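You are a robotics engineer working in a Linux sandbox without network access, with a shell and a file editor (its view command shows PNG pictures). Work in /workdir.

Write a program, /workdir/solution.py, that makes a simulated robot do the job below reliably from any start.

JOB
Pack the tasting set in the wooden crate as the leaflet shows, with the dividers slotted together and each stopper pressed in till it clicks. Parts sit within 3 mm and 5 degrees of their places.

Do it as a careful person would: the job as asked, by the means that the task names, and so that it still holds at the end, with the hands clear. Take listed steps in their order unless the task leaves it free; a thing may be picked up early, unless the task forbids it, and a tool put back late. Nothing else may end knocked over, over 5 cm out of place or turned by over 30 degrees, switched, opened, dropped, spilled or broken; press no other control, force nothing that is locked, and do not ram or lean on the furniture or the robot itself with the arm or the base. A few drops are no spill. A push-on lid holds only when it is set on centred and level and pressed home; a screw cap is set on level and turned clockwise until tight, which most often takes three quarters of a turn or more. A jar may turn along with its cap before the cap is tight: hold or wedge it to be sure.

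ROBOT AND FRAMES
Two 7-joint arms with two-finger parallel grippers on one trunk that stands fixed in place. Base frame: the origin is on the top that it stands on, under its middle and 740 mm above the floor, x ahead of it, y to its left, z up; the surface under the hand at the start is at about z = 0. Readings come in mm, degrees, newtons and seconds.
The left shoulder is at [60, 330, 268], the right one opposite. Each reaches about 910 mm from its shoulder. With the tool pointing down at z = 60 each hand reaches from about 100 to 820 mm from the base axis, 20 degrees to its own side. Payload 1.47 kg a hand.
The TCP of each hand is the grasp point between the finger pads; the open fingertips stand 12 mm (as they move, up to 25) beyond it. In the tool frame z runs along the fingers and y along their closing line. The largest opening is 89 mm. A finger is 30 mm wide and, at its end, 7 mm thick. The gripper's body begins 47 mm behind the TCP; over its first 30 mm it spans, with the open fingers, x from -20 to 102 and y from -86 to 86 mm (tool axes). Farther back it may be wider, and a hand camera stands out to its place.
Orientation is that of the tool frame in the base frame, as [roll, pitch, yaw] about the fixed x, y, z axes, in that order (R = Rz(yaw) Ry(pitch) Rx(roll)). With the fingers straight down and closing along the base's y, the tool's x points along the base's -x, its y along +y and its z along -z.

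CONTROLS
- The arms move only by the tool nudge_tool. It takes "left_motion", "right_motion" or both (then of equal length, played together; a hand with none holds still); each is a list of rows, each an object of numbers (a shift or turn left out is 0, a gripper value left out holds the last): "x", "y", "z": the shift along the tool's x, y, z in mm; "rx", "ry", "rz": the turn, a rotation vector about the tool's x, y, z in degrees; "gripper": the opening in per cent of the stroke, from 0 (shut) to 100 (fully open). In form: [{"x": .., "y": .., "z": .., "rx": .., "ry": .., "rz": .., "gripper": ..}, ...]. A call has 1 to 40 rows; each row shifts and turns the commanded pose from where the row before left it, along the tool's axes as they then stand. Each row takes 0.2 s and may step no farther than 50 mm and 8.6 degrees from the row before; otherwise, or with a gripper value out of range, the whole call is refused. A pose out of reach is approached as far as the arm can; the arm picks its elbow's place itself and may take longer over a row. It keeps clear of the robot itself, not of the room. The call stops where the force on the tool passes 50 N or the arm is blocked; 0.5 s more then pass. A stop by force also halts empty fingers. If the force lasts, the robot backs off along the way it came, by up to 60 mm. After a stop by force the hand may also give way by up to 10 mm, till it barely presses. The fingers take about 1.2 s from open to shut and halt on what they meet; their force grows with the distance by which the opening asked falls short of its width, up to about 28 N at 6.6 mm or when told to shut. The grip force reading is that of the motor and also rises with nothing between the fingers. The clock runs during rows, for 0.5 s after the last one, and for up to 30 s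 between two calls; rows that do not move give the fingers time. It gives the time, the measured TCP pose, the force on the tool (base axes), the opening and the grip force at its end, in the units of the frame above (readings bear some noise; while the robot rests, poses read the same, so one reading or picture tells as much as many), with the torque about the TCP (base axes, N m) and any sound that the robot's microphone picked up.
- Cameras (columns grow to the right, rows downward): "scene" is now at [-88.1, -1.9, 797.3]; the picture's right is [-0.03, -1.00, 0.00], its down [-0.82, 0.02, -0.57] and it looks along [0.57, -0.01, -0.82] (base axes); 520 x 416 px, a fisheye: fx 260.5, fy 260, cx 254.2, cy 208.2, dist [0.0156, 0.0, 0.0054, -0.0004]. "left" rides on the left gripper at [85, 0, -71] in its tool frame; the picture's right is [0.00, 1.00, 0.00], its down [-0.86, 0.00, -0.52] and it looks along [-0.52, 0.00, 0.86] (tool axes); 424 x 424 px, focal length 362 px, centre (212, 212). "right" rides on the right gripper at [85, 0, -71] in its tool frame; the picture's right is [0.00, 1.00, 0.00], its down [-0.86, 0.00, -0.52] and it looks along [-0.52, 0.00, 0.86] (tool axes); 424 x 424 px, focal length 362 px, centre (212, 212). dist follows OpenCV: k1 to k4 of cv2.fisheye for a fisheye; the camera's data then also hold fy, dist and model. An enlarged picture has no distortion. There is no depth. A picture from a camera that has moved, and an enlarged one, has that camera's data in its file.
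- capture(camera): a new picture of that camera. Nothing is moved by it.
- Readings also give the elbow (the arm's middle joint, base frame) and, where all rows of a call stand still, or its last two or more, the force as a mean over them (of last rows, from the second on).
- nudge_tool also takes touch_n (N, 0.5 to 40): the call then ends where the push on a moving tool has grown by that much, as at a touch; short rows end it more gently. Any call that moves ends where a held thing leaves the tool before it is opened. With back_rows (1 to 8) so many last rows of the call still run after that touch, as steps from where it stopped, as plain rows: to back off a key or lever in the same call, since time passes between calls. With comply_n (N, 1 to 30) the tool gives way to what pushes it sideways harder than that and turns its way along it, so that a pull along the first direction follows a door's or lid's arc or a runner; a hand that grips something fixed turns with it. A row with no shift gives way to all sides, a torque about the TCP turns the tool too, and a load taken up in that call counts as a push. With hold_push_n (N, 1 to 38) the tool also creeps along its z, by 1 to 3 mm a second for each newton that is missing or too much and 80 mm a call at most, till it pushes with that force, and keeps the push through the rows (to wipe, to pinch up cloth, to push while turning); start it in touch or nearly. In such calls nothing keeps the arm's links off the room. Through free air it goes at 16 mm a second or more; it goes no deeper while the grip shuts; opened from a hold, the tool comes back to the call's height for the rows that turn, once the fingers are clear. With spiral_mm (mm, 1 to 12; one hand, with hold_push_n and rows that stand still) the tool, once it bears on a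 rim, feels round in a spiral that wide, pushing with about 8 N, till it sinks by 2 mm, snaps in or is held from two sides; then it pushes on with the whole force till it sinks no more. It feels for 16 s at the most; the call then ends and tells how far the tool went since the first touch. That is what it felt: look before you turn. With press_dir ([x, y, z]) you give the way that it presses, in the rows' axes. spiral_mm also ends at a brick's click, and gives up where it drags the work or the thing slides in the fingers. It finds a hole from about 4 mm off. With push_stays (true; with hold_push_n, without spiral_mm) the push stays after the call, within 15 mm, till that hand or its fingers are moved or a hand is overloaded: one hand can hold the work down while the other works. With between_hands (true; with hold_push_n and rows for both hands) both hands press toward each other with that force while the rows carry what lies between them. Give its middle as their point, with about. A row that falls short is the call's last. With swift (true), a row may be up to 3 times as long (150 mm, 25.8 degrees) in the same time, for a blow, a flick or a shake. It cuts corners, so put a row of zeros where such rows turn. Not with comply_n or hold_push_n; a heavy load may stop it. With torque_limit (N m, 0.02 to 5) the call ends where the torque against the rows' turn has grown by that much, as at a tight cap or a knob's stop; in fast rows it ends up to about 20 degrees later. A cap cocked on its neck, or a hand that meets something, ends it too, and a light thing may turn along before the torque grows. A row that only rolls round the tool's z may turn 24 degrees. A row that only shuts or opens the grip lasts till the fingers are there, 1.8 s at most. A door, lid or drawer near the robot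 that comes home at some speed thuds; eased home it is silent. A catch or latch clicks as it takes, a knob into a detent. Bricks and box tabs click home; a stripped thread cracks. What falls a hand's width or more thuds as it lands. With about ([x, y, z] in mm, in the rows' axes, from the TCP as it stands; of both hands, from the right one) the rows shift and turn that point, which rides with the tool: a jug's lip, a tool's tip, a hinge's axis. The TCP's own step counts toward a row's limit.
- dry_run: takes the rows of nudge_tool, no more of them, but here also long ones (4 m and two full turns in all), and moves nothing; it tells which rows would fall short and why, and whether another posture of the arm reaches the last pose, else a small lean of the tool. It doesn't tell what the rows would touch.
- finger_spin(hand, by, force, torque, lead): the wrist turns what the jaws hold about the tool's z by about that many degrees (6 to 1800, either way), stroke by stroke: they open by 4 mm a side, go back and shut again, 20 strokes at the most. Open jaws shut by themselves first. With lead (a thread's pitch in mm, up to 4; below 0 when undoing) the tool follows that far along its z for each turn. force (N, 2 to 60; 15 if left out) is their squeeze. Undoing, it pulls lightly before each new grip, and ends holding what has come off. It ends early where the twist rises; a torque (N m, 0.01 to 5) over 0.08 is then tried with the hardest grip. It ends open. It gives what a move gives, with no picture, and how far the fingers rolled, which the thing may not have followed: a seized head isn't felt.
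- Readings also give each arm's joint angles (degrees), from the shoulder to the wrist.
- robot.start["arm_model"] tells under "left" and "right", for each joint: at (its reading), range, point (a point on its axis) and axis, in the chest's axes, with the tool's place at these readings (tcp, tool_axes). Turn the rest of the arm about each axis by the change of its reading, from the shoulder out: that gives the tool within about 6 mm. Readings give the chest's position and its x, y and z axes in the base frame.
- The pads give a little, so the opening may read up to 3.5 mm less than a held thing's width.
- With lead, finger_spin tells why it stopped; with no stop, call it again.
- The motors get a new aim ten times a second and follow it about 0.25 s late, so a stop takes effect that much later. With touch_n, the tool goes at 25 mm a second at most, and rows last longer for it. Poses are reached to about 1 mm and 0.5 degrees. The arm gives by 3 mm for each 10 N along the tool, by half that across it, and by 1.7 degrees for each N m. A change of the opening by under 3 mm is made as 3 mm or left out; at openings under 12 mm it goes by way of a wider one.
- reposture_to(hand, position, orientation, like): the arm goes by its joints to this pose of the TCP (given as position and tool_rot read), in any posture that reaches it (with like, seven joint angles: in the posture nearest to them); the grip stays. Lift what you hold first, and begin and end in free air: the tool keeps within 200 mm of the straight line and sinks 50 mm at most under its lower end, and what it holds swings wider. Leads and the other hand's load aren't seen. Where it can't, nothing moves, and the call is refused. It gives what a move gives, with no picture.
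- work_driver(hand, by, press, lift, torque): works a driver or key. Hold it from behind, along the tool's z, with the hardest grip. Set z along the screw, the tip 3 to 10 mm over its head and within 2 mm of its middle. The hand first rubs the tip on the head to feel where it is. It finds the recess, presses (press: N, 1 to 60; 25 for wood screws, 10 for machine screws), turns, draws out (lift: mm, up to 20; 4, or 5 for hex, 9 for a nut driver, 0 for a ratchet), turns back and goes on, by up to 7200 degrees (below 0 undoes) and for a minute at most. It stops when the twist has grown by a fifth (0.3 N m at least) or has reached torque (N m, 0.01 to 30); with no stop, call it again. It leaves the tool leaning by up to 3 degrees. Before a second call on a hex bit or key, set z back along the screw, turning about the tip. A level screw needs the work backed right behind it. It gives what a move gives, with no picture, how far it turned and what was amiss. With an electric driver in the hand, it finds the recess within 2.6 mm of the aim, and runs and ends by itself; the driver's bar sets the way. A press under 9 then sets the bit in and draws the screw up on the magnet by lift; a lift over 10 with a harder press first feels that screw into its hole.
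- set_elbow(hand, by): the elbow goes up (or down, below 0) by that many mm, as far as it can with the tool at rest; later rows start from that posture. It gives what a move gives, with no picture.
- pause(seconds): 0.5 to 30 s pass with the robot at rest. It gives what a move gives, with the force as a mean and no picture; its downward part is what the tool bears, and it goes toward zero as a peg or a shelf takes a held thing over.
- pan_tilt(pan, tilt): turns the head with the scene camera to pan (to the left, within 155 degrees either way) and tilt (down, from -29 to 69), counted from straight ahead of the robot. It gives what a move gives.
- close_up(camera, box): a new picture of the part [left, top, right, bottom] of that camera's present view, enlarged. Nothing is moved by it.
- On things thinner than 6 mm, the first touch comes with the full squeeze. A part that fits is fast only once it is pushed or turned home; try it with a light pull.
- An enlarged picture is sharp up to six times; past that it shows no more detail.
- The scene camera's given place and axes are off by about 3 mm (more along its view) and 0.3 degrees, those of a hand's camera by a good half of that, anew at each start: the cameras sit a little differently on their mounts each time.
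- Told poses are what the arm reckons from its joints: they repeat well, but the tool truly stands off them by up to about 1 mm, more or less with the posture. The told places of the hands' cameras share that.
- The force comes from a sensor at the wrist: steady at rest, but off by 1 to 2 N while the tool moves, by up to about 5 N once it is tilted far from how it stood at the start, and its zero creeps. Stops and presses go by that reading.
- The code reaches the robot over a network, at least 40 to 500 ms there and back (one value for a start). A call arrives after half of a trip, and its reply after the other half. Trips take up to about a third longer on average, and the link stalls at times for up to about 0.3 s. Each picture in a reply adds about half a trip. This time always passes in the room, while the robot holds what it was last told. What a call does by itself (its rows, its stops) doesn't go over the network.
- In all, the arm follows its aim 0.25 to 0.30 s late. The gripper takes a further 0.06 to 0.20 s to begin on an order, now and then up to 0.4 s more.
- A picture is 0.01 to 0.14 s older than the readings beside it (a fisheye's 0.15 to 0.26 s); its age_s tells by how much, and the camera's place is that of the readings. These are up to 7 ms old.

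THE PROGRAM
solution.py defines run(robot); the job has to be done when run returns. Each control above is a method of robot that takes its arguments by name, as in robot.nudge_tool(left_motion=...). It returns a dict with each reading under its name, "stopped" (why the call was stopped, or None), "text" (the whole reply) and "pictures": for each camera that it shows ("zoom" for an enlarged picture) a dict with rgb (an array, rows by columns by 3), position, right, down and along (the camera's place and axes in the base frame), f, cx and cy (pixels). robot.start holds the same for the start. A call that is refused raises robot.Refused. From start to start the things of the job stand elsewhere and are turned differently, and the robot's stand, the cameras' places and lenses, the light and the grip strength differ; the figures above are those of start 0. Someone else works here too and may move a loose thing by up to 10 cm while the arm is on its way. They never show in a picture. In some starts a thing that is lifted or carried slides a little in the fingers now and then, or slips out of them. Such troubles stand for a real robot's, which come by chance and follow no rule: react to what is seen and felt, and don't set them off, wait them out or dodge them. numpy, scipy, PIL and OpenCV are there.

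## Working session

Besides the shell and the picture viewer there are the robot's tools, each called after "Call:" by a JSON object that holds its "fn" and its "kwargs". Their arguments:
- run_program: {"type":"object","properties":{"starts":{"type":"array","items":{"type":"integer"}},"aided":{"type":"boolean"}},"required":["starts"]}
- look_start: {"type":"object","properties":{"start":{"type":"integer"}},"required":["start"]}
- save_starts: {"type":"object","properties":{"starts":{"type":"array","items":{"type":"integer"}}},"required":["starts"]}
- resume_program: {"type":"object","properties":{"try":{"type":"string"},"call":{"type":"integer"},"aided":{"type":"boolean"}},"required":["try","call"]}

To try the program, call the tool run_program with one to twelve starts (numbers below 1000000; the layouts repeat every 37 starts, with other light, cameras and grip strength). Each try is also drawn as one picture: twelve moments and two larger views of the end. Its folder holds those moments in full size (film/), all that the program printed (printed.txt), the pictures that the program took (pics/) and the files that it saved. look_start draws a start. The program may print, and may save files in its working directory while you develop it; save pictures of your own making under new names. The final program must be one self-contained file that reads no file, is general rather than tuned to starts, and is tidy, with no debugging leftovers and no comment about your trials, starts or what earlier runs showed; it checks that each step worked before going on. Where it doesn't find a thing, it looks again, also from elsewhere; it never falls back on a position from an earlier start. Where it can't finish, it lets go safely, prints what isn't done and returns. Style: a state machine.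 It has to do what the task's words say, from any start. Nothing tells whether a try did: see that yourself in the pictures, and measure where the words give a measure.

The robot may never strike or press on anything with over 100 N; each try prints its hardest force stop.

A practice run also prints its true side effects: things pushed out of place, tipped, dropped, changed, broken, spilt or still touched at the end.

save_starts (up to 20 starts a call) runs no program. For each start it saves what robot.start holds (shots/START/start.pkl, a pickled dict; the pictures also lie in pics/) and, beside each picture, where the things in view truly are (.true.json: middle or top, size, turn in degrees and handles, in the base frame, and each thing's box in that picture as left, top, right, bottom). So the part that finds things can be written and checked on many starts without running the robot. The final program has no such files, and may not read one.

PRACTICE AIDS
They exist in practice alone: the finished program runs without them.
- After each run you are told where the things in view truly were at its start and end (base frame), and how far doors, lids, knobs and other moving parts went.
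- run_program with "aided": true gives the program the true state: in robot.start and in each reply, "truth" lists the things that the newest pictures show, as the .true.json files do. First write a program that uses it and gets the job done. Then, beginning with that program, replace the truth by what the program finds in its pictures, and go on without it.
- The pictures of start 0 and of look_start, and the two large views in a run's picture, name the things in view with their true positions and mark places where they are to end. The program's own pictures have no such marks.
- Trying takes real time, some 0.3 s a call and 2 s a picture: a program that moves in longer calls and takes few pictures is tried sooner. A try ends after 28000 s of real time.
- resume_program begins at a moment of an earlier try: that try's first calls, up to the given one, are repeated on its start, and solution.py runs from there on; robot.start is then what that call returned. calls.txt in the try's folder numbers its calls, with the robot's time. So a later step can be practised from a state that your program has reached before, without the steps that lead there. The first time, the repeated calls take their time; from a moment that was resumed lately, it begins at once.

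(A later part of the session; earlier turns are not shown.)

```bash
cd /workdir && sed -n 310,378p src/j_job.py; cat src/a_geometry.py src/b_view.py
```

```text
        views = eyes.calibrate(self.shots_from(TOURS[0]))
        world.mat = fit_mat(views, world.mat)[0]
        world.crate = fit_crate(self.crate_views(views), world.crate, (5, 2.5, 0.8), grid_edges(world.seated))[0]
        if eyes.correction is None:
            eyes.correction = register(scene, world.crate, world.mat)
            for view in scene:
                view.pose = eyes.correction @ view.pose
        self.views = views + scene
        world.leaflet, world.stand = find_leaflet(self.views, world.mat)[0], find_stand(self.views, world.mat)[0]
        cloth = find_cloth(self.views)
        world.cloth = cKDTree(cloth) if len(cloth) else None
        return self.take_stock

    def take_stock(self):
        """Find the bottles, stoppers and glasses; look closer at doubtful ones, and from elsewhere for missing ones."""
        world, views, inspected = self.world, self.views, []
        for place in world.places_for(Solid(STOPPER, "brown", Z, Z)):      # a stopper may have slipped into a bottle
            stopper, value = fit_solid(views, stopper_on(world.packed[place].moved(world.crate)), np.eye(3)[:2], [])
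            if value > GOOD_FIT and self.tries["press", place] < 2:
                world.corked.add(place)
        known = [solid for solid in world.loose if solid.fit > GOOD_FIT]
        fits = [track(views, solid, world.ground) for solid in known]
        sure = [seen for solid, (seen, value) in zip(known, fits) if value > GOOD_FIT and dist(seen.p, solid.p) < 2]
        self.identify(views, sure)
        if world.unseen():
            views += [self.eyes.develop(shot) for shot in self.shots_from(TOURS[1])]
            self.identify(views, sure)
        for _ in range(2):
            doubtful = [solid for solid in world.loose if solid not in sure and (solid.shape is STOPPER or solid.fit < GOOD_FIT)
                        and all(dist(solid.p, other.p) > 20 for other in inspected)]
            if doubtful:
                for solid in sorted(doubtful, key=lambda solid: solid.p[1]):
                    views += self.close_views(solid)
                inspected += doubtful
                self.identify(views, [solid for solid in world.loose if solid not in doubtful])
        for solid in list(world.loose):
            for place in world.places_for(solid):
                if solid.tilt < rad(10) and dist(world.crate.into(solid.p), place.p) < 10:
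                    world.loose.remove(solid)
                    world.packed[place] = replace(place, p=np.append(world.crate.into(solid.p)[:2], place.p[2]))
        self.reviewed = False
        return self.find_rack if world.free_seats() else self.choose

    def find_rack(self):
        world = self.world
        self.use("left")
        lengths = [seat.length for seat in world.free_seats()]
        x, y, _ = world.mat.out([-265, 0, 0])
        views = [self.eyes.look("scene", np.array([x, y, 30]), 220)]
        views += self.eyes.calibrate(self.shots_from([camera_pose(x, y - 125, 275, 90, 62), camera_pose(x - 110, y, 300, 10, 66)]))
        world.racked = find_dividers(views, world.mat, lengths)
        if world.racked:
            world.rack = Pose(world.mat.out([-265, 0, MAT_TOP]), world.mat.R)
        if len(world.racked) < len(lengths) and self.place in world.free_seats():
            return self.tamp_divider      # it may have slipped into its seat
        return self.choose

    # ------------------------------------------------------------ states: choosing

    def goal(self, place, thing):
        """Where the held thing is brought for a place, and how far it then still goes down."""
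        crate = self.world.crate
        if isinstance(thing, Divider):
            return replace(place, pose=crate @ place.pose.shifted(48 * Z)), 48.0
        sink = 10.0 if thing.shape is STOPPER else 1.0
        goal = (stopper_on(self.world.packed[place]) if thing.shape is STOPPER else place).moved(crate)
        return replace(goal, p=goal.p + sink * Z), sink

    def choose(self):
"""Packs the tasting set in the wooden crate, as the leaflet shows.

The program is a state machine (class Job, at the end). Things are found by fitting their
known shapes to the pictures, every grasp is planned against a model of the table, and each
step is checked by sight and by feel before the next one begins.
Lengths are in mm, in the robot's base frame; angles are in radians unless said otherwise.
"""
import math
from collections import Counter
from copy import copy
from dataclasses import dataclass, replace

import cv2
import numpy as np
from scipy.spatial import cKDTree
from scipy.spatial.transform import Rotation

# ---------------------------------------------------------------- geometry

X, Y, Z = np.eye(3)
rad = math.radians


def unit(v):
    return v / np.maximum(np.linalg.norm(v, axis=-1, keepdims=True), 1e-9)


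def dot(a, b):
    return (a * b).sum(-1)


def dist(a, b=0.0):
    return float(np.linalg.norm(np.subtract(a, b)))


def wrap(angle):
    return (angle + math.pi) % (2 * math.pi) - math.pi


def turn(rotvec):
    """Rotation matrices of rotation vectors (..., 3)."""
    v = np.asarray(rotvec, float)
    return Rotation.from_rotvec(v.reshape(-1, 3)).as_matrix().reshape(v.shape[:-1] + (3, 3))


def rotvec(matrix):
    m = np.asarray(matrix)
    return Rotation.from_matrix(m.reshape(-1, 3, 3)).as_rotvec().reshape(m.shape[:-1])


def about_z(angle):
    return turn(np.multiply.outer(angle, Z))


def heading(angle):
    return np.stack([np.cos(angle), np.sin(angle), np.zeros_like(angle)], -1)


def between(a, b):
    """The least rotation that takes direction a to direction b."""
    axis = np.cross(a, b)
    return turn(unit(axis) * math.atan2(dist(axis), a @ b))


@dataclass
class Pose:
    p: np.ndarray
    R: np.ndarray

    def __matmul__(self, other):
        return Pose(self.p + self.R @ other.p, self.R @ other.R)

    def inverse(self):
        return Pose(-self.R.T @ self.p, self.R.T)

    def out(self, points):
        """Points of this frame, in the frame around it."""
        return np.asarray(points, float) @ self.R.T + self.p

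    def into(self, points):
        return (np.asarray(points, float) - self.p) @ self.R

    def shifted(self, shift):
        return Pose(self.p + shift, self.R)

    def at_height(self, z):
        return self.shifted((z - self.p[2]) * Z)

    def towards(self, other, part):
        return Pose(self.p + part * (other.p - self.p), self.R @ turn(part * rotvec(self.R.T @ other.R)))

    def angle_to(self, other):
        return dist(rotvec(self.R.T @ other.R))

    @property
    def yaw(self):
        return math.atan2(self.R[1, 0], self.R[0, 0])


def flat_pose(x, y, z, yaw):
    return Pose(np.array([x, y, z], float), about_z(yaw))


def box_distance(points, half):
    """How far points lie outside a box around the origin; inside it, below zero."""
    outside = np.abs(points) - half
    return np.linalg.norm(outside.clip(0), axis=-1) + outside.max(-1).clip(None, 0)


def maximise(score, start, spread, rounds=8, size=80):
    """Cross-entropy search; score takes a batch of parameter rows. Gives the best row and its score."""
    rng = np.random.default_rng(0)
    best, mean = np.array(start, float), np.array(start, float)
    spread = np.array(spread, float)
    cover, top = np.eye(len(spread)), -np.inf
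    for _ in range(rounds):
        steps = rng.standard_normal((size, len(spread))) @ np.linalg.cholesky(cover).T
        rows = np.vstack([best, mean, mean + steps * spread])
        values = score(rows)
        order = np.argsort(-values)
        best, top = rows[order[0]], values[order[0]]
        elite = rows[order[:max(8, size // 6)]]
        steps = (elite - mean) / np.maximum(spread, 1e-9)
        cover = 0.25 * cover + 0.75 * steps.T @ steps / len(elite) + 1e-9 * np.eye(len(spread))
        mean = elite.mean(0)
    return best, float(top)


# ---------------------------------------------------------------- pictures

WOOD_HUE = np.array([0.22, -0.38])      # log(R/G) and log(B/G) of the table top in white light
COLOURS = ("orange", "green", "blue")   # the crate's rows, from the front
# How brightness and hue change wherever such a colour lies over any background.
TINTS = {"orange": (-0.15, 1.0, 0.0), "green": (-0.15, -0.9, -0.3), "blue": (-0.15, -0.5, 0.7), "brown": (-0.5, 0.6, 0.3)}


def ramp(value, low, high):
    return np.clip((value - low) / (high - low), 0, 1)


def log_colour(rgb, blur):
    """Channels: brightness, log(R/G), log(B/G)."""
    L = np.log(cv2.GaussianBlur(rgb.astype(np.float32), (0, 0), blur) + 6)
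    return np.dstack([L.mean(2), L[..., 0] - L[..., 1], L[..., 2] - L[..., 1]])


def colour_cast(rgb):
    """How far the table's colour in a picture is from its colour in white light."""
    hue = log_colour(rgb, 2.0)[..., 1:].reshape(-1, 2)
    centre = WOOD_HUE
    for reach in (0.22, 0.15, 0.1, 0.1):
        near = np.linalg.norm(hue - centre, axis=1) < reach
        if near.sum() > 500:
            centre = np.median(hue[near], axis=0)
    return centre - WOOD_HUE


class View:
    """A picture with its camera; maps of it are worked out when they are first needed."""

    def __init__(self, picture, cast=(0.0, 0.0)):
        self.rgb, self.cast, self.maps = picture["rgb"], np.float32(cast), {}
        self.pose = Pose(np.array(picture["position"], float),
                         np.column_stack([picture["right"], picture["down"], picture["along"]]))
        self.f, self.centre = picture["f"], np.array([picture["cx"], picture["cy"]], float)
        self.fisheye = picture["dist"] if picture.get("model") == "fisheye" else None
        self.free = np.ones(self.rgb.shape[:2], np.float32)    # 0 where the robot hides the view

    def project(self, points):
        q = self.pose.into(points)
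        if self.fisheye is None:
            return self.centre + self.f * q[..., :2] / np.maximum(q[..., 2:], 1.0)
        r = np.linalg.norm(q[..., :2], axis=-1, keepdims=True)
        angle = np.arctan2(r, q[..., 2:])
        angle = angle * (1 + sum(k * angle ** (2 * i + 2) for i, k in enumerate(self.fisheye)))
        return self.centre + self.f * angle * q[..., :2] / np.maximum(r, 1e-9)

    def on_level(self, pixels, z):
        """Where the rays of these pixels meet the height z."""
        q = (np.asarray(pixels, float) - self.centre) / self.f
        ray = np.concatenate([q, np.ones_like(q[..., :1])], -1) @ self.pose.R.T
        return self.pose.p + ray * (z - self.pose.p[2]) / np.minimum(ray[..., 2:], -1e-3)

    def pixel_size(self, point):
        return max(self.pose.into(point)[2], 1.0) / self.f

    @staticmethod
    def read(image, pixels, border=cv2.BORDER_CONSTANT):
        """The image's values at pixels (..., 2), interpolated."""
        flat = np.float32(pixels).reshape(-1, 2) - 0.5
        padded = np.pad(flat, ((0, -len(flat) % 1024), (0, 0))).reshape(-1, 1024, 2)
        values = cv2.remap(image, padded, None, cv2.INTER_LINEAR, borderMode=border)
        return values.reshape((-1,) + image.shape[2:])[:len(flat)].reshape(pixels.shape[:-1] + image.shape[2:])

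    def at(self, image, points):
        return self.read(image, self.project(points))

    def cached(self, key, make):
        if key not in self.maps:
            self.maps[key] = make()
        return self.maps[key]

    def colour(self, blur=0.8):
        return self.cached(("colour", blur), lambda: log_colour(self.rgb, blur) - np.float32([0, *self.cast]))

    def mask(self, name):
        """How much each pixel (0 to 1) looks like that material."""
        def make():
            light, red, blue = cv2.split(self.colour())
            if name == "blue":
                return ramp(blue - 0.6 * red, 0.17, 0.37) * ramp(blue, 0.1, 0.2) * ramp(light, 3.0, 3.3)
            if name == "green":
                return ramp(np.minimum(-red - 0.6 * blue - 0.1, -2 * red + 0.05), 0.08, 0.3) * ramp(-blue, -0.05, 0.1)
            if name == "orange":
                return ramp(np.maximum(red + blue, red - 0.48), -0.08, 0.0) * ramp(red, 0.1, 0.2) * ramp(-blue, 0.05, 0.15)
            if name == "brown":
                around = cv2.resize(cv2.medianBlur(np.uint8(40 * light[::4, ::4]), 25), light.shape[::-1]) / np.float32(40)
                return (ramp(red + blue + 0.3 * np.clip(around - light - 0.2, 0, 0.7), -0.06, 0.01)
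                        * ramp(red, 0.06, 0.13) * ramp(-red, -0.6, -0.5) * ramp(-blue, -0.05, 0.03))
            if name == "cork":
                speckle = cv2.GaussianBlur(np.abs(self.colour(0.5)[..., 0] - self.colour(1.6)[..., 0]), (0, 0), 1.5)
                return ramp(speckle - np.median(speckle), 0.005, 0.06)
            if name == "yellow":
                return ramp(-blue, 0.6, 0.75) * ramp(-red, -0.36, -0.28) * ramp(red, -0.02, 0.06)
            return ramp(blue - red, -0.45, -0.28)    # grey
        return self.cached(name, make)

    def sees(self, points):
        return self.at(self.free, points)

    def hide(self, points):
        """Mark the convex hull of these points as hidden."""
        points = points[self.pose.into(points)[:, 2] > 15]
        if len(points) > 2:
            corners = np.clip(self.project(points), -3000, 3000).astype(np.int32)
            cv2.fillConvexPoly(self.free, cv2.convexHull(corners), 0.0)

    def steps(self, image, points, normals, reach):
        """The image's step, from outside to inside, across edges at points with outward normals."""
        here = self.project(points)
        across = reach * unit(self.project(points + 0.5 * normals) - here)
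        step = (self.read(image, here - across, cv2.BORDER_REPLICATE)
                - self.read(image, here + across, cv2.BORDER_REPLICATE))
        seen = self.read(self.free, here)
        return step * (seen[..., None] if image.ndim == 3 else seen)


def line(a, b, normal, spacing):
    """Rows of a point and its outward normal along an edge from a to b."""
    a, b = np.array(a, float), np.array(b, float)
    count = max(2, round(dist(a, b) / spacing))
    points = a + np.outer((np.arange(count) + 0.5) / count, b - a)
    return np.hstack([points, np.tile(np.array(normal, float), (count, 1))])


def mirrored(edges, axis):
    flip = np.ones(6)
    flip[[axis, axis + 3]] = -1
    return np.vstack([edges, edges * flip])


def placed(edges, p, R):
    """Edge points and normals for a batch of poses."""
    return edges[:, :3] @ R.swapaxes(-1, -2) + p[..., None, :], edges[:, 3:] @ R.swapaxes(-1, -2)


def soft(step, scale):
    """A step, levelled off so that a few strong edges don't outweigh the rest."""
    return step / (np.abs(step) + scale)


def strength(step, scale=0.25):
    """The levelled size of a colour step."""
    return soft(np.sqrt(step[..., 0] ** 2 + 4 * (step[..., 1] ** 2 + step[..., 2] ** 2)), scale)
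```

```bash
cd /workdir && cat src/c_robot.py src/d_fixtures.py
```

```text
# ---------------------------------------------------------------- the robot's own shape

SIDE = {"left": -1, "right": 1}
JOINT_LOW = np.radians([-175, -116, -175, -3, -175, -95, -175])
JOINT_HIGH = np.radians([175, 118, 175, 181, 175, 178, 175])
STROKE = 88.8
CAMERA_AT = np.array([85.3, 0.0, -70.6])     # in the tool frame
CAMERA_DIP = rad(58.84)                      # below level, with the tool pointing down
FINGERS_DOWN = np.diag([-1.0, 1.0, -1.0])


def tool_down(yaw, lean=0.0):
    return about_z(yaw) @ turn(lean * Y) @ FINGERS_DOWN


def shoulder(hand):
    return np.array([60.0, -330.0 * SIDE[hand], 268.0])


def forward(hand, q):
    """TCP, tool axes, joint places and joint axes for joint angles (..., 7)."""
    links = [shoulder(hand), (0, 0, 0), (0, 0, 293), (52.5, 0, 0), (-77.5, 0, 342.5), (0, 0, 0), (-76, 0, 97)]
    R = np.broadcast_to(np.eye(3), q.shape[:-1] + (3, 3))
    p, places, axes = 0.0, [], []
    for i, link in enumerate(links):
        axis = Y if i % 2 else SIDE[hand] * Z
        p = p + R @ np.array(link, float)
        places.append(p)
        axes.append(R @ axis)
        R = R @ turn(q[..., i, None] * axis)
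    return p + 149.8 * R[..., 2], R * [-1, -1, 1], np.stack(places, -2), np.stack(axes, -2)


def joint_margin(q):
    return np.minimum(q - JOINT_LOW, JOINT_HIGH - q).min(-1)


def follow(hand, q, p, R, steps=8):
    """The joints that a straight move to (p, R) ends in, kept off their limits, and how far it falls short."""
    p0, R0, _, _ = forward(hand, q)
    swing = rotvec(R @ R0.swapaxes(-1, -2))
    for part in [*np.linspace(0, 1, steps + 1)[1:], 1, 1, 1]:
        tcp, tool, places, axes = forward(hand, q)
        error = np.concatenate([p0 + part * (p - p0) - tcp,
                                300 * rotvec(turn(part * swing) @ R0 @ tool.swapaxes(-1, -2))], -1)
        J = np.concatenate([np.cross(axes, tcp[..., None, :] - places), 300 * axes], -1)
        solver = J @ np.linalg.inv(J.swapaxes(-1, -2) @ J + 60 * np.eye(6))
        relief = np.clip(q, JOINT_LOW + rad(18), JOINT_HIGH - rad(18)) - q
        step = relief + (solver @ (error - (relief[..., None, :] @ J)[..., 0, :])[..., None])[..., 0]
        step *= np.minimum(1, 0.5 / np.abs(step).max(-1, keepdims=True).clip(1e-9))
        q = np.clip(q + step, JOINT_LOW + rad(2), JOINT_HIGH - rad(2))
    return q, np.linalg.norm(error, axis=-1)


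def posture(hand, p, R, flipped=False):
    """An elbow-up posture for tool poses, and how far it falls short. With the wrist flipped, it reaches nearer in."""
    reach = p - 200 * R[..., 2] - shoulder(hand)
    azimuth = np.arctan2(reach[..., 1], reach[..., 0])
    yaw = np.arctan2(-R[..., 1, 0] - R[..., 0, 1], R[..., 1, 1] - R[..., 0, 0])
    seed = np.radians([80, -25, -80, 140, 150, -45, 15] if flipped else [0, -25, 0, 125, 0, 80, 180])
    q = np.broadcast_to(seed, azimuth.shape + (7,)).copy()
    q[..., 0] += SIDE[hand] * azimuth
    q[..., 6] = wrap(q[..., 6] + SIDE[hand] * (azimuth - yaw)).clip(-rad(165), rad(165))
    return follow(hand, q, p, R, 10)


def is_flipped(q):
    return abs(q[4]) > rad(125)


def tip_reach(gap):
    """How far the fingertips stand beyond the TCP."""
    return math.sqrt(55 ** 2 - (35.5 - (STROKE - gap) / 2) ** 2) - 30.3


def box_points(xs, ys, zs, spacing):
    """Points on the faces of a box."""
    ticks = [np.linspace(a, b, max(2, math.ceil(abs(b - a) / spacing) + 1)) for a, b in (xs, ys, zs)]
    grid = np.stack(np.meshgrid(*ticks, indexing="ij"), -1)
    face = np.ones(grid.shape[:3], bool)
    face[1:-1, 1:-1, 1:-1] = False
    return grid[face]


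def balls(points, radius=0.0):
    return np.column_stack([points, np.broadcast_to(radius, len(points))])


def finger_parts(gap):
    """The convex parts of one finger, each as balls (x, y, z, radius) in the tool frame."""
    y, tip = gap / 2, tip_reach(gap)
    elbow = [np.interp(gap, [0, 44, STROKE], v) for v in ([46, 64, 79], [-45, -53, -70])]
    link = [(x, *yz) for yz in np.linspace((y + 11, tip - 46), elbow, 7) for x in (-4, 4)]
    return [balls(box_points((-15.5, 15.5), (y, y + 7), (tip - 43, tip), 8)),
            balls(box_points((-9, 9), (y + 7, y + 13.5), (tip - 43, tip - 10), 9)),
            balls(link, 7.5)]


def finger_balls(gap):
    finger = np.vstack(finger_parts(gap))
    return np.vstack([finger, finger * [1, -1, 1, 1]])


def hand_balls(gap):
    body = [(x * w, y, z, 10) for z, w in ((-57, 13), (-80, 17), (-105, 21), (-135, 24))
            for x in (-1, 1) for y in (-41, -20, 0, 20, 41)]
    back = [(-41, y, z, 11) for y in (-9, 9) for z in (-93, -112)]
    camera = [(96, 0, -84, 20), (75, 0, -101, 8), (55, 0, -114, 8)]
    wrist = [(0, 0, z, 44) for z in (-170, -205, -245)] + [(0, y, -172, 13) for y in (-48, 48)]
    return np.vstack([finger_balls(gap), body, back, camera, wrist])


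def arm_balls(hand, q):
    """Balls along the forearm and wrist for postures (..., 7)."""
    places = forward(hand, q)[2]
    elbow, wrist, flange = places[..., 3, :], places[..., 4, :], places[..., 6, :]
    centres = np.stack([elbow + t * (wrist - elbow) for t in (0, 0.3, 0.55, 0.8, 1)] + [(wrist + flange) / 2], -2)
    return centres, np.array([85, 80, 75, 70, 65, 50.0])


def hide_robot(view, joints, tools, gaps, own=None):
    """Mark what the arms, the fingers and the head's mast hide in a view."""
    around = unit(box_points((-1, 1), (-1, 1), (-1, 1), 1))

    def capsule(a, b, radius):
        for t in np.linspace(0, 1, 5)[:-1]:
            view.hide(np.vstack([a + (b - a) * s + radius * around for s in (t, t + 0.25)]))
    view.hide(box_points((-100, 82), (-32, 32), (85, 125), 200))
    view.hide(np.vstack([53 * heading(np.linspace(0, 6.3, 16)) + z * Z for z in (0, 60)]))
    capsule(np.array([-20.0, 0, 110]), np.array([-90.0, 0, 520]), 22)
    for hand in SIDE:
        places, axes = forward(hand, joints[hand])[2:]
        foot = shoulder(hand) * [1, 1, 0]
        view.hide(np.vstack([foot + r * heading(np.linspace(0, 6.3, 16)) + z * Z for r, z in ((66, 0), (56, 230))]))
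        capsule(places[1] - 55 * axes[1], places[1] + 55 * axes[1], 68)
        capsule(places[1], places[3], 85)
        for part in finger_parts(gaps[hand]):
            for flip in (1, -1):
                hull = (part[:, None, :3] + (part[:, None, 3:] + 0.4) * around).reshape(-1, 3)
                view.hide(tools[hand].out(hull * [1, flip, 1]))
        if hand != own:
            capsule(places[3], places[4], 80)
            capsule(places[4], tools[hand].out([0, 0, -95]), 62)
            capsule(tools[hand].out([30, 0, -125]), tools[hand].out([96, 0, -84]), 20)


def calibrate_mount(views):
    """The shift of a hand's camera, found from the outline of its open fingers. Views are in the tool frame."""
    y = STROKE / 2
    edges = mirrored(np.vstack([line((11, y + 0.7, 12), (-10, y + 0.7, 12), (0, -0.7, 0.7), 1.2),
                                line((-15, y + 0.2, 6), (-15, y + 0.25, -15), (-0.7, -0.7, 0), 1.2),
                                line((16, y + 6.7, 9), (16, y + 6.7, 2), Y, 0.6),
                                line((14.2, y + 3, 11.5), (14.2, y + 6, 11.5), Z, 0.2)]), 1)

    def score(shifts, blur):
        points, total = edges[:, :3] - shifts[:, None], 0
        for view in views:
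            step = view.steps(view.colour(blur), points, edges[:, 3:], 1.3 * blur + 0.3)
            total = total + (strength(step, 0.4) - 0.5 * soft(step[..., 0], 0.4)).mean(1)
        return total / len(views)
    shift, _ = maximise(lambda s: score(s, 2.5), [0, 0, 0], [1.8] * 3, 7, 200)
    return maximise(lambda s: score(s, 0.8), shift, [0.4] * 3)


# ---------------------------------------------------------------- crate, mat, leaflet and stand

MAT_HALF, MAT_TOP = np.array([400.0, 150.0]), 9.0
CRATE_HALF, CRATE_INSIDE = np.array([122.5, 92.0]), np.array([112.5, 84.0])
CRATE_HEIGHT, CRATE_FLOOR, PITCH = 52.0, 6.0, 57.0
RIM, FLOOR = MAT_TOP + CRATE_HEIGHT, MAT_TOP + CRATE_FLOOR
STAND_HALF, STAND_HEIGHT, STAND_PITCH = np.array([76.0, 15.0]), 15.0, 55.0
LEAFLET_HALF_WIDTH, LEAFLET_LENGTH, LEAFLET_SLOPE = 210.0, 297.0, rad(59)
LEAFLET_UP = np.array([0, math.cos(LEAFLET_SLOPE), math.sin(LEAFLET_SLOPE)])


def rectangle(half, z, spacing, outward=1):
    """Its edges; the short sides are sampled more densely, so that they count about as much as the long ones."""
    a, b = half
    return np.vstack([mirrored(line((-a, b, z), (a, b, z), outward * Y, spacing), 1),
                      mirrored(line((a, -b, z), (a, b, z), outward * X, spacing * max(b / a, 0.35)), 0)])


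def flat_poses(rows, z):
    """Places and turns for rows of x, y and yaw."""
    return np.column_stack([rows[:, :2], np.full(len(rows), z)]), about_z(rows[:, 2])


def grid_search(score, xs, ys, yaws):
    rows = np.stack(np.meshgrid(xs, ys, yaws), -1).reshape(-1, 3)
    values = np.concatenate([score(part) for part in np.array_split(rows, len(rows) // 4000 + 1)])
    return rows[values.argmax()]


def reach_for(view, point, mm):
    """A blur and an edge reach, in pixels, for detail of about this size."""
    blur = min((0.8, 1.6, 3.2, 6.4), key=lambda b: abs(math.log(b * 1.5 * view.pixel_size(point) / mm)))
    return blur, 1.5 * blur


def grey_steps(views, edges, p, R, mm):
    """How much greyer than their surround these outlines are."""
    points, normals = placed(edges, p, R)
    total = 0
    for view in views:
        blur, reach = reach_for(view, p[0], mm)
        image = view.cached(("grey", blur), lambda: cv2.GaussianBlur(view.mask("grey"), (0, 0), blur))
        total = total + view.steps(image, points, normals, reach).mean(1)
    return total / len(views)


def bright_steps(views, edges, p, R, mm):
    """How clearly these edges show as those of a bright, flat top."""
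    points, normals = placed(edges, p, R)
    total = 0
    for view in views:
        blur, reach = reach_for(view, p[0], mm)
        step = view.steps(view.colour(blur), points, normals, reach)
        total = total + (0.5 * strength(step) + 0.5 * soft(step[..., 0], 0.25)).mean(1)
    return total / len(views)


def fit_flat(score, start, z, sizes, arm):
    """Fit x, y and yaw from coarse to fine; arm is the thing's half length."""
    for mm in sizes:
        start, value = maximise(lambda rows: score(*flat_poses(rows, z), mm), start, [mm, mm, mm / arm], 6, 60)
    return flat_pose(start[0], start[1], z, start[2]), value


def as_row(pose):
    return [pose.p[0], pose.p[1], pose.yaw]


MAT_EDGES = rectangle(MAT_HALF, MAT_TOP, 40)
CRATE_EDGES = np.vstack([rectangle(CRATE_HALF, CRATE_HEIGHT, 6), rectangle(CRATE_INSIDE, CRATE_HEIGHT, 6, -1)])
STAND_EDGES = rectangle(STAND_HALF, STAND_HEIGHT, 5)
LEAFLET_EDGES = np.vstack([line((-LEAFLET_HALF_WIDTH, 0, 3), (LEAFLET_HALF_WIDTH, 0, 3), -LEAFLET_UP, 20),
                           mirrored(line(LEAFLET_HALF_WIDTH * X, LEAFLET_HALF_WIDTH * X + 200 * LEAFLET_UP, X, 10), 0)])


def fit_crate(views, guess, sizes=(2.5, 0.8), edges=CRATE_EDGES):
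    """The crate's frame, and the score of the part of its edges that is in view."""
    pose, value = fit_flat(lambda p, R, mm: bright_steps(views, edges, p, R, mm), as_row(guess), MAT_TOP, sizes, 100)
    return pose, value / max(np.mean([view.sees(pose.out(edges[:, :3])) for view in views]), 0.1)


def find_crate(views):
    """The crate's frame: x runs along its rows to the leaflet's right, y to the back row."""
    row = grid_search(lambda rows: bright_steps(views, CRATE_EDGES[::5], *flat_poses(rows, MAT_TOP), 6),
                      np.arange(200, 520, 8), np.arange(-220, 300, 8), np.radians(np.arange(-160, 20, 6)))
    return fit_crate(views, flat_pose(row[0], row[1], MAT_TOP, row[2]), (4, 1.5))


def find_mat(views):
    row = grid_search(lambda rows: grey_steps(views, MAT_EDGES, *flat_poses(rows, 0), 10),
                      np.arange(200, 520, 10), np.arange(-220, 300, 10), np.radians(np.arange(-102, -77, 2)))
    return fit_mat(views, flat_pose(row[0], row[1], 0, row[2]))


def fit_mat(views, guess):
    return fit_flat(lambda p, R, mm: grey_steps(views, MAT_EDGES, p, R, mm), as_row(guess), 0, (5, 2), 300)


def find_leaflet(views, mat):
    """The frame at the middle of the leaning leaflet's lower edge, behind the mat."""
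    def score(p, R, mm):
        return grey_steps(views, LEAFLET_EDGES, p, R, mm) + 0.5 * bright_steps(views, LEAFLET_EDGES, p, R, mm)
    x, y, _ = mat.out([0, MAT_HALF[1], 0])
    row = grid_search(lambda rows: score(*flat_poses(rows, 0), 6), x + np.arange(-10, 80, 6),
                      y + np.arange(-100, 100, 6), mat.yaw + np.radians(np.arange(-12, 13, 2)))
    return fit_flat(score, row, 0, (4, 1.5), 200)


def find_stand(views, mat):
    """The wooden block with holes for the stoppers, near the mat's front edge."""
    def score(p, R, mm):
        return bright_steps(views, STAND_EDGES, p, R, mm) - 0.5 * grey_steps(views, STAND_EDGES, p, R, mm)
    x, y, _ = mat.out([0, -MAT_HALF[1], 0])
    row = grid_search(lambda rows: score(*flat_poses(rows, MAT_TOP), 4), x + np.arange(10, 46, 4),
                      y + np.arange(-120, 120, 4), mat.yaw + np.radians([-4, 0, 4]))
    return fit_flat(score, row, MAT_TOP, (3, 1), 70)


def stand_holes(stand):
    return stand.out([(x, 0, STAND_HEIGHT) for x in (-STAND_PITCH, 0, STAND_PITCH)])


def register(views, crate, mat):
    """The correction of the scene camera's pose that makes it agree with the hand cameras."""
    eye = views[0].pose
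    sigma = np.array([3, 3, 4, rad(0.3), rad(0.3), rad(0.3)])

    def score(rows, mm):
        R = eye.R @ turn(-rows[:, 3:]) @ eye.R.T
        moved = [((R @ (pose.p - eye.out(rows[:, :3]))[..., None])[..., 0] + eye.p, R @ pose.R)
                 for pose in (crate, mat)]
        return (bright_steps(views, CRATE_EDGES, *moved[0], mm) + grey_steps(views, MAT_EDGES, *moved[1], mm)
                - 0.002 * ((rows / sigma) ** 2).sum(1))
    row, _ = maximise(lambda rows: score(rows, 4), np.zeros(6), sigma, 8, 150)
    row, _ = maximise(lambda rows: score(rows, 1.5), row, 0.4 * sigma, 10, 150)
    return eye @ Pose(row[:3], turn(row[3:])) @ eye.inverse()
```

```bash
cd /workdir && cat src/e_solids.py src/f_dividers.py
```

```text
# ---------------------------------------------------------------- glasses, bottles and stoppers

class Shape:
    """A solid of revolution. Heights count from its middle; its outline runs from the foot to the top."""

    def __init__(self, name, outline, rings, spacing, stances, cork=0.0):
        self.name, self.stances = name, stances      # the middle's height and the axis's rise as it may rest
        outline = np.array(outline, float)
        self.half = outline[-1, 0] / 2
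        self.outline = outline - [self.half, 0]
        self.radius, self.coloured_from = outline[:, 1].max(), cork - self.half - 0.1
        closed = np.vstack([(-self.half, 0), self.outline, (self.half, 0)])
        faces = unit(np.diff(closed, axis=0) * [1, -1])[:, ::-1]     # outward normals, as (axial, radial)
        bands = [(a + (b - a) * (i + 0.5) / n, face, dist(a, b) / n) for a, b, face in zip(closed, closed[1:], faces)
                 for n in [max(1, round(dist(a, b) / spacing))] for i in range(n)]
        skin = [(*self.ring(h, r, angle), *self.ring(*face, angle), 2 * math.pi * r * width / count)
                for k, ((h, r), face, width) in enumerate(bands) for count in [max(3, round(6.3 * r / spacing))]
                for angle in 2 * math.pi * (np.arange(count) + k / 2) / count]
        self.skin = np.array(skin)                   # point, normal, area
        self.coloured = self.skin[:, 2] > self.coloured_from
        self.flanks = np.array([(a + (b - a) * t).tolist() + [*face, dist(a, b) / n]
                                for a, b, face in zip(closed, closed[1:], faces) if face[1] > 0.5
                                for n in [max(1, round(2 * dist(a, b) / spacing))] for t in (np.arange(n) + 0.5) / n])
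        self.corners = [(*closed[i], faces[i - 1], faces[i], weight) for i, weight in rings]

    @staticmethod
    def ring(height, radius, angle):
        return radius * math.cos(angle), radius * math.sin(angle), height

    def radius_at(self, height):
        return np.interp(height, *self.outline.T)

    def distance(self, height, radius):
        """Roughly how far points lie outside it."""
        side = radius - self.radius_at(height)
        for h, r in self.outline:
            side = np.minimum(side, np.hypot(radius - r, height - h))
        end = np.abs(height) - self.half
        return np.hypot(side.clip(0), end.clip(0)) + np.maximum(side, end).clip(None, 0)


UP = math.pi / 2
CORK_LENGTH, RIM_WIDTH = 13.0, 1.9
GOOD_FIT = 0.45      # the edge score of a solid that is surely there
SEEN_FIT = 0.34      # and of one that is seen where it was expected
GLASS = Shape("glass", [(0, 18), (60, 22)], [(1, 0.6), (2, 1.5)], 10, [(30, UP), (20, rad(3.8)), (30, -UP)])
BOTTLE = Shape("bottle", [(0, 22), (56, 22), (65, 18.5), (75, 10), (90, 10), (90.5, 11.5), (95, 11.5)],
               [(1, 0.7), (7, 2.0)], 11, [(47.5, UP), (22, 0.0)])
STOPPER = Shape("stopper", [(0, 7), (CORK_LENGTH, 7), (CORK_LENGTH + 0.01, 12), (22.8, 12), (24, 10.8)],
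                [(3, 1.0), (4, 1.5), (5, 1.5)], 4, [(12, UP), (12, 0.0), (11, rad(21)), (12, -UP)], CORK_LENGTH)


def frames(axes):
    """Rotation matrices whose z axes are these."""
    x = unit(np.cross(axes, [0.61, 0.79, 0.03]))
    return np.stack([x, np.cross(axes, x), axes], -1)


@dataclass(eq=False)
class Solid:
    shape: Shape
    colour: str
    p: np.ndarray        # its middle
    axis: np.ndarray     # from its foot to its top
    fit: float = 0.0     # how well it lay on the edges in the pictures

    def __str__(self):
        return self.shape.name if self.shape is STOPPER else f"{self.colour} {self.shape.name}"

    def moved(self, pose):
        return replace(self, p=pose.out(self.p), axis=pose.R @ self.axis)

    def along(self, height):
        return self.p + np.multiply.outer(height, self.axis)

    def skin(self):
        return Pose(self.p, frames(self.axis)).out(self.shape.skin[:, :3])

    def frames(self, reference):
        """The frames in which it looks the same; the first has its y axis level, or along the reference."""
        side = unit(np.cross(Z, self.axis)) if abs(self.axis[2]) < 0.9 else unit(reference - (reference @ self.axis) * self.axis)
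        return np.column_stack([np.cross(side, self.axis), side, self.axis]) @ about_z(np.radians(np.arange(0, 360, 15)))

    def distance(self, points):
        height = (points - self.p) @ self.axis
        return self.shape.distance(height, np.linalg.norm(points - self.along(height), axis=-1))

    @property
    def tilt(self):
        return math.acos(np.clip(self.axis[2], -1, 1))

    @property
    def lowest(self):
        h, r = self.shape.outline.T
        return float((self.p[2] + h * self.axis[2] - r * math.sin(self.tilt)).min())

    def silhouette(self, view, grow=0.0):
        """Its outline's filling, as a picture."""
        image = np.zeros(view.free.shape, np.uint8)
        frame, around = Pose(self.p, frames(self.axis)), heading(np.linspace(0, 2 * math.pi, 20))
        rings = [view.project(frame.out((r + grow) * around + h * (1 + grow / self.shape.half) * Z))
                 for h, r in self.shape.outline]
        if view.pose.into(self.p)[2] > 50:
            for pair in zip(rings, rings[1:]):
                cv2.fillConvexPoly(image, cv2.convexHull(np.vstack(pair).clip(-3000, 3000).astype(np.int32)), 1)
        return image > 0


def hidden_below(ground, p):
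    """For solids with their middles at these places: the height below which the crate hides them."""
    return np.where(ground(p) == FLOOR, RIM, -10.0)


def facing_skin(view, shape, p, axes, floor):
    """For a batch of poses: pixels of the skin, and how much of the silhouette each one stands for."""
    R = frames(axes)
    towards = unit(view.pose.p - p)[:, None] @ R
    points = shape.skin[:, :3] @ R.swapaxes(-1, -2) + p[:, None]
    areas = shape.skin[:, 6] * dot(shape.skin[:, 3:6], towards).clip(0) * (points[..., 2] > np.reshape(floor, (-1, 1)))
    for step in (3, 8, 14) if shape is STOPPER else ():
        x, y, z = np.moveaxis(shape.skin[:, :3] + step * towards, -1, 0)
        areas *= (np.abs(z) > shape.half) | (np.hypot(x, y) > shape.radius_at(z) - 0.1)
    return view.project(points), areas


def outline_edges(eye, shape, p, axes, whole_rim=False):
    """For a batch of poses: points, outward normals and lengths of the edges that show from the eye."""
    offset = eye - p
    height = dot(offset, axes)[:, None]
    near = unit(offset - height * axes + 1e-6)
    away = dot(offset, near)[:, None]
    side = np.cross(axes, near)

    def place(h, radial, cos, sin):
        return h[..., None] * axes[:, None] + radial[..., None] * (cos[..., None] * near[:, None] + sin[..., None] * side[:, None])
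    parts = []
    h, r, axial, radial, length = shape.flanks.T
    cos = (r - (height - h) * axial / radial) / np.maximum(away, 1e-6)
    length = length * ramp(np.abs(cos), 1, 0.8) * (away / np.hypot(away, height)) ** (4 if shape is GLASS else 2)
    length = length * (h > shape.coloured_from)
    cos = cos.clip(-1, 1)
    for sin in (np.sqrt(1 - cos ** 2), -np.sqrt(1 - cos ** 2)):
        parts.append((place(h, r, cos, sin), place(axial, radial, cos, sin), length))
    angle = np.linspace(0, 2 * math.pi, 24, endpoint=False)[None]
    cos, sin = np.cos(angle), np.sin(angle)
    for h, r, below, above, weight in shape.corners:
        front = [ramp((axial * (height - h) + radial * (away * cos - r)) / np.hypot(away, height), -0.05, 0.05)
                 for axial, radial in (below, above)]
        point = place(np.array(h), np.array(r), cos, sin)
        normal = unit(np.cross(place(np.array(0.0), np.array(1.0), -sin, cos), offset[:, None] - point))
        normal *= np.sign(dot(normal, place(*np.array(below + above), cos, sin)))[..., None]
        parts.append((point, normal, weight * r * 0.26 * np.abs(front[0] - front[1])))
        if shape is GLASS and h > 0:
            outward = normal * np.sign(dot(normal, place(np.array(0.0), np.array(1.0), cos, sin)))[..., None]
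            steep = weight * r * 0.26 * ramp(height / np.hypot(away, height), *((0.35, 0.7) if whole_rim else (0.75, 0.95)))
            parts.append((point, outward, steep * front[0] * front[1]))
            if whole_rim:
                parts.append((place(np.array(h), np.array(r - RIM_WIDTH), cos, sin), -outward, 0.6 * steep * np.ones_like(cos)))
    points, normals, lengths = (np.concatenate(part, 1) for part in zip(*parts))
    return points + p[:, None], normals, lengths


def edge_score(views, solid, p, axes, mm, floor, plain):
    """How well outlines at these poses lie on edges, above the floor; close views count most.

    Edges of the solid's colour tell what it is. Plain edges of any colour, which make up that part of the score, tell
    more exactly where it is: glass is clear at its edges, and it glints.
    """
    total = weight = 1e-6
    for view in views:
        points, normals, lengths = outline_edges(view.pose.p, solid.shape, p, axes, floor > 0)
        blur, reach = reach_for(view, solid.p, mm)
        lengths = lengths * (points[..., 2] > floor) / max(view.pixel_size(solid.p), 0.3)
        step = view.steps(view.colour(blur), points, normals, reach)
        total = total + (lengths * (plain * strength(step) + (1 - plain) * soft(step @ TINTS[solid.colour], 0.15))).sum(1)
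        weight = weight + lengths[0] @ (0.2 + 0.8 * view.sees(points[0]))
    return total / weight


def area_score(views, images, shape, p, axes, ground):
    """The sum of the images (a channel for colour, one for cork) over the silhouettes, in square mm."""
    total, floor = 0, hidden_below(ground, p)
    for view, image in zip(views, images):
        pixels, areas = facing_skin(view, shape, p, axes, floor)
        values = view.read(image, pixels)
        values = np.where(shape.coloured, values[..., 0], values[..., 1])
        clear = 1 if shape is STOPPER else 1.5 * areas / shape.skin[:, 6]      # glass seen at a slant shows no colour
        total = total + (areas * np.where(values < 0, clear * values, values)).sum(1)
    return total


def showing(view, solid, floor=-10.0):
    """The part of its silhouette that is in view, and the part of that which has its colour."""
    pixels, areas = facing_skin(view, solid.shape, solid.p[None], solid.axis[None], floor)
    areas = areas * solid.shape.coloured
    seen = areas * view.read(view.free, pixels)
    return seen.sum() / max(areas.sum(), 1e-6), (seen * view.read(view.mask(solid.colour), pixels)).sum() / max(seen.sum(), 1e-6)


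def fit_solid(views, solid, shift, swing, sizes=(2.0, 0.7), floor=-10.0, pivot=None):
    """Fit a solid to its edges. It may shift by about each row of shift and swing by about each row of swing."""
    views = [view for view in views if showing(view, solid, floor)[0] > 0.25]
    shift, swing = np.reshape(shift, (-1, 3)), np.reshape(swing, (-1, 3))
    pivot = solid.p if pivot is None else pivot

    def poses(rows):
        R = turn(rows[:, len(shift):] @ swing)
        return pivot + R @ (solid.p - pivot) + rows[:, :len(shift)] @ shift, R @ solid.axis
    if not views:
        return solid, 0.0
    row = np.zeros(len(shift) + len(swing))
    for k, mm in enumerate(sizes):
        def score(rows):
            return edge_score(views, solid, *poses(rows), mm, floor, 0.85 if mm < 1.6 else 0.5) - 0.004 * (rows ** 2).sum(1)
        row, _ = maximise(score, row, np.full(len(row), 0.4 ** k), 4 + len(row) // 2, 20 + 8 * len(row))
    p, axis = poses(row[None])
    plain, clutter = (0.85, 0.12) if floor > 0 else (0.4, 0.0)      # against the crate's wood, colour tells little
    return replace(solid, p=p[0], axis=axis[0]), float(edge_score(views, solid, p, axis, sizes[-1], floor, plain)[0]) - clutter


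def settle(views, solid, ground, spread=3.0):
    """Fit a solid that rests on something. One that stands is set squarely on the ground, unless it plainly leans."""
    square, square_value, floor = None, -1.0, hidden_below(ground, solid.p)
    if abs(solid.axis[2]) > math.cos(rad(7)):
        square, _ = fit_solid(views, solid, spread * np.eye(3)[:2], [], (2.0,), floor)
        square = replace(square, p=np.append(square.p[:2], ground(square.p[None])[0] + solid.shape.half),
                         axis=np.sign(solid.axis[2]) * Z)
        square, square_value = fit_solid(views, square, 1.5 * np.eye(3)[:2], [], (1.2, 0.7), floor)
        feet = square.p + 0.8 * solid.shape.radius * heading(np.arange(8) * math.pi / 4)
        if np.ptp(ground(feet)) < 1 and square_value > GOOD_FIT:
            return square, square_value
    free, value = fit_solid(views, solid, spread * np.diag([1, 1, 0.7]), rad(7) * frames(solid.axis).T[:2], floor=floor)
    return (square, square_value) if square_value > 0.87 * value else (free, value)


def track(views, solid, ground):
    """Fit a solid that rests as before, but may have shifted and turned a little."""
    swing = [rad(6) * Z] if abs(solid.axis[2]) < 0.99 else []
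    return fit_solid(views, solid, 3 * np.eye(3)[:2], swing, (3.0, 1.5, 0.7), hidden_below(ground, solid.p))


def resting(rows, stance, ground):
    """Middles and axes for rows of x, y and yaw."""
    height, rise = stance
    return (np.column_stack([rows[:, :2], ground(rows, rise == UP) + height]),
            math.cos(rise) * heading(rows[:, 2]) + math.sin(rise) * Z)


class Finder:
    """Finds solids one by one, each time the one that explains most of the coloured pixels still left."""

    def __init__(self, views, ground, region):
        self.views, self.ground, self.region = views, ground, region
        self.left = [view.free.copy() for view in views]
        self.known = []

    def explain(self, solid, margin=1.5):
        self.known.append(solid)
        for view, left in zip(self.views, self.left):
            left[solid.silhouette(view, margin)] = 0

    def evidence(self, colour):
        images = []
        for view, left in zip(self.views, self.left):
            own = view.mask(colour)
            other = sum(view.mask(name) for name in COLOURS if name != colour) + 0.6 * view.mask("yellow")
            other = other.clip(0, 1) * (colour in COLOURS)
            cork = (view.mask("cork") - 0.35) * (1 - own) - own if colour == "brown" else own
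            images.append(left[..., None] * np.dstack([own - 0.7 * (1 - own) * (1 - other), cork]))
        return images

    def seeds(self, images, shape):
        """The places where most views agree on the colour."""
        step = shape.radius / 4
        low, high = self.region
        grid = np.stack(np.meshgrid(np.arange(low[0], high[0], step), np.arange(low[1], high[1], step), [0.0]), -1)[:, :, 0]
        grid[..., 2] = self.ground(grid.reshape(-1, 3)).reshape(grid.shape[:2]) + shape.radius + 2
        doubt = 0.15 if shape is STOPPER else 0.7
        votes = sum(view.at(image, grid)[..., 0].clip(-doubt) for view, image in zip(self.views, images))
        votes = cv2.GaussianBlur(votes, (0, 0), 2)
        peaks = (votes == cv2.dilate(votes, np.ones((9, 9)))) & (votes > 0.1)
        return grid[peaks][np.argsort(-votes[peaks])]

    def guesses(self, views, images, shape, colour, seed):
        """The best pose of each stance near a seed, with its score."""
        found = []
        for stance in shape.stances:
            def score(rows):
                return area_score(views, images, shape, *resting(rows, stance, self.ground), self.ground)
            lying = abs(stance[1]) < UP
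            starts = np.array([(*seed[:2], yaw) for yaw in np.arange(16 if lying else 1) * math.pi / 8])
            start = starts[score(starts).argmax()]
            for flip in (0, math.pi) if lying else (0,):
                row, value = maximise(score, start + [0, 0, flip], [0.3 * shape.half] * 2 + [0.25], 5, 30)
                p, axis = resting(row[None], stance, self.ground)
                if all(other.distance(p)[0] > 0.5 * shape.radius for other in self.known):
                    found.append((value, Solid(shape, colour, p[0], axis[0])))
        return found

    def next(self, shapes, colour):
        """The best solid of these shapes and this colour, if there is one."""
        evidence = self.evidence(colour)
        for seed in self.seeds(evidence, shapes[0])[:4]:
            near = seed + 30 * heading(np.arange(4) * UP)
            chosen = [i for i, view in enumerate(self.views) if view.sees(near).any() or view.sees(seed[None]).any()]
            views, images = [self.views[i] for i in chosen], [evidence[i] for i in chosen]
            options = [option for shape in shapes for option in self.guesses(views, images, shape, colour, seed)]
            options.sort(key=lambda option: -option[0])
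            top, fits = options[0][0] if options else 0.0, []
            for area, guess in options[:4]:
                if area > 0.6 * max(top, guess.shape.radius ** 2):
                    solid, solid.fit = settle(views, guess, self.ground)
                    area = area_score(views, images, solid.shape, solid.p[None], solid.axis[None], self.ground)[0]
                    doubt = (solid.shape is GLASS) * (0.25 if solid.axis[2] < -0.5 else 0.1)    # it fits inside a bottle
                    fits.append((solid.fit + area / top - doubt, solid))
            if fits:
                return max(fits, key=lambda fit: fit[0])[1]
        return None

# ---------------------------------------------------------------- dividers

LONG, SHORT, DIVIDER_HEIGHT, DIVIDER_THICKNESS, SLOT_MOUTH = 231.0, 166.0, 45.0, 3.0, 10.0
DIVIDER_FIT = 0.25   # the score of a divider that is really there


def top_edges(length, spacing):
    """The long edges of a divider's top. Its frame lies at the middle of its foot, with x along it."""
    edges = mirrored(line((-length / 2, DIVIDER_THICKNESS / 2, DIVIDER_HEIGHT),
                          (length / 2, DIVIDER_THICKNESS / 2, DIVIDER_HEIGHT), Y, spacing), 1)
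    from_slot = np.abs(edges[:, :1] - [-PITCH, 0, PITCH]).min(1)
    return edges[from_slot > SLOT_MOUTH / 2] if length == LONG else edges


def divider_score(views, length, p, R, mm):
    """How clearly a standing divider shows: by its bright top, and by its ends against the mat."""
    x, top = length / 2, DIVIDER_HEIGHT
    tips = mirrored(line((x, -1, top), (x, 1, top), X, 0.7), 0)
    ends = mirrored(line((x, 0, 8), (x, 0, top), X, 4), 0)
    return (0.6 * bright_steps(views, top_edges(length, 4 * max(mm, 2)), p, R, min(mm, 2))
            + 0.15 * bright_steps(views, tips, p, R, mm) - 0.25 * grey_steps(views, ends, p, R, mm))


@dataclass(eq=False)
class Divider:
    length: float
    pose: Pose

    def __str__(self):
        return "long divider" if self.length == LONG else "short divider"

    @property
    def p(self):
        return self.pose.p

    def frames(self, _):
        return self.pose.R @ about_z(np.array([0, math.pi]))

    def moved(self, pose):
        return replace(self, pose=pose @ self.pose)

    def skin(self):
        return self.pose.out(box_points((-self.length / 2, self.length / 2), (0, 0), (0, DIVIDER_HEIGHT), 15))

    def distance(self, points):
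        return box_distance(self.pose.into(points) - DIVIDER_HEIGHT / 2 * Z,
                            np.array([self.length, DIVIDER_THICKNESS, DIVIDER_HEIGHT]) / 2)


def fit_divider(views, divider, sizes=(2.0, 0.8)):
    pose, value = fit_flat(lambda p, R, mm: divider_score(views, divider.length, p, R, mm),
                           as_row(divider.pose), MAT_TOP, sizes, 100)
    return replace(divider, pose=pose), value


def find_dividers(views, mat, lengths):
    """The dividers of these lengths that stand in the rack, on the left part of the mat."""
    rows = np.stack(np.meshgrid(np.arange(-330, -200, 6.0), np.arange(-130, 150, 1.5), np.radians([-2, 0, 2])), -1).reshape(-1, 3)
    rows = np.column_stack([mat.out(rows * [1, 1, 0])[:, :2], rows[:, 2] + mat.yaw])
    scores = {length: divider_score(views, length, *flat_poses(rows, MAT_TOP), 4) for length in (SHORT, LONG)}
    free, pairs = np.ones(len(rows), bool), []
    for _ in lengths:
        x, y, yaw = rows[free][(scores[SHORT] + scores[LONG])[free].argmax()]
        aside = np.abs(flat_pose(x, y, 0, yaw).into(rows)[:, 1])
        starts = {length: rows[aside < 6][scores[length][aside < 6].argmax()] for length in scores}
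        pairs.append({length: fit_divider(views, Divider(length, flat_pose(x, y, MAT_TOP, yaw)), (4, 2, 0.8))
                      for length, (x, y, yaw) in starts.items()})
        free &= aside > 25
    pairs.sort(key=lambda pair: pair[LONG][1] - pair[SHORT][1])
    fits = [pair[length] for pair, length in zip(pairs, sorted(lengths))]
    return [divider for divider, value in fits if value > DIVIDER_FIT]


DIVIDER_SEATS = ([Divider(LONG, flat_pose(0, y, CRATE_FLOOR, 0)) for y in (PITCH / 2, -PITCH / 2)]
                 + [Divider(SHORT, flat_pose(x, 0, CRATE_FLOOR, math.pi / 2)) for x in (0, PITCH, -PITCH)])


def grid_edges(seats):
    """The edges of the crate's rim and of the dividers that sit in it."""
    return np.vstack([CRATE_EDGES] + [np.hstack(placed(top_edges(seat.length, 7), seat.pose.p, seat.pose.R)) for seat in seats])
```

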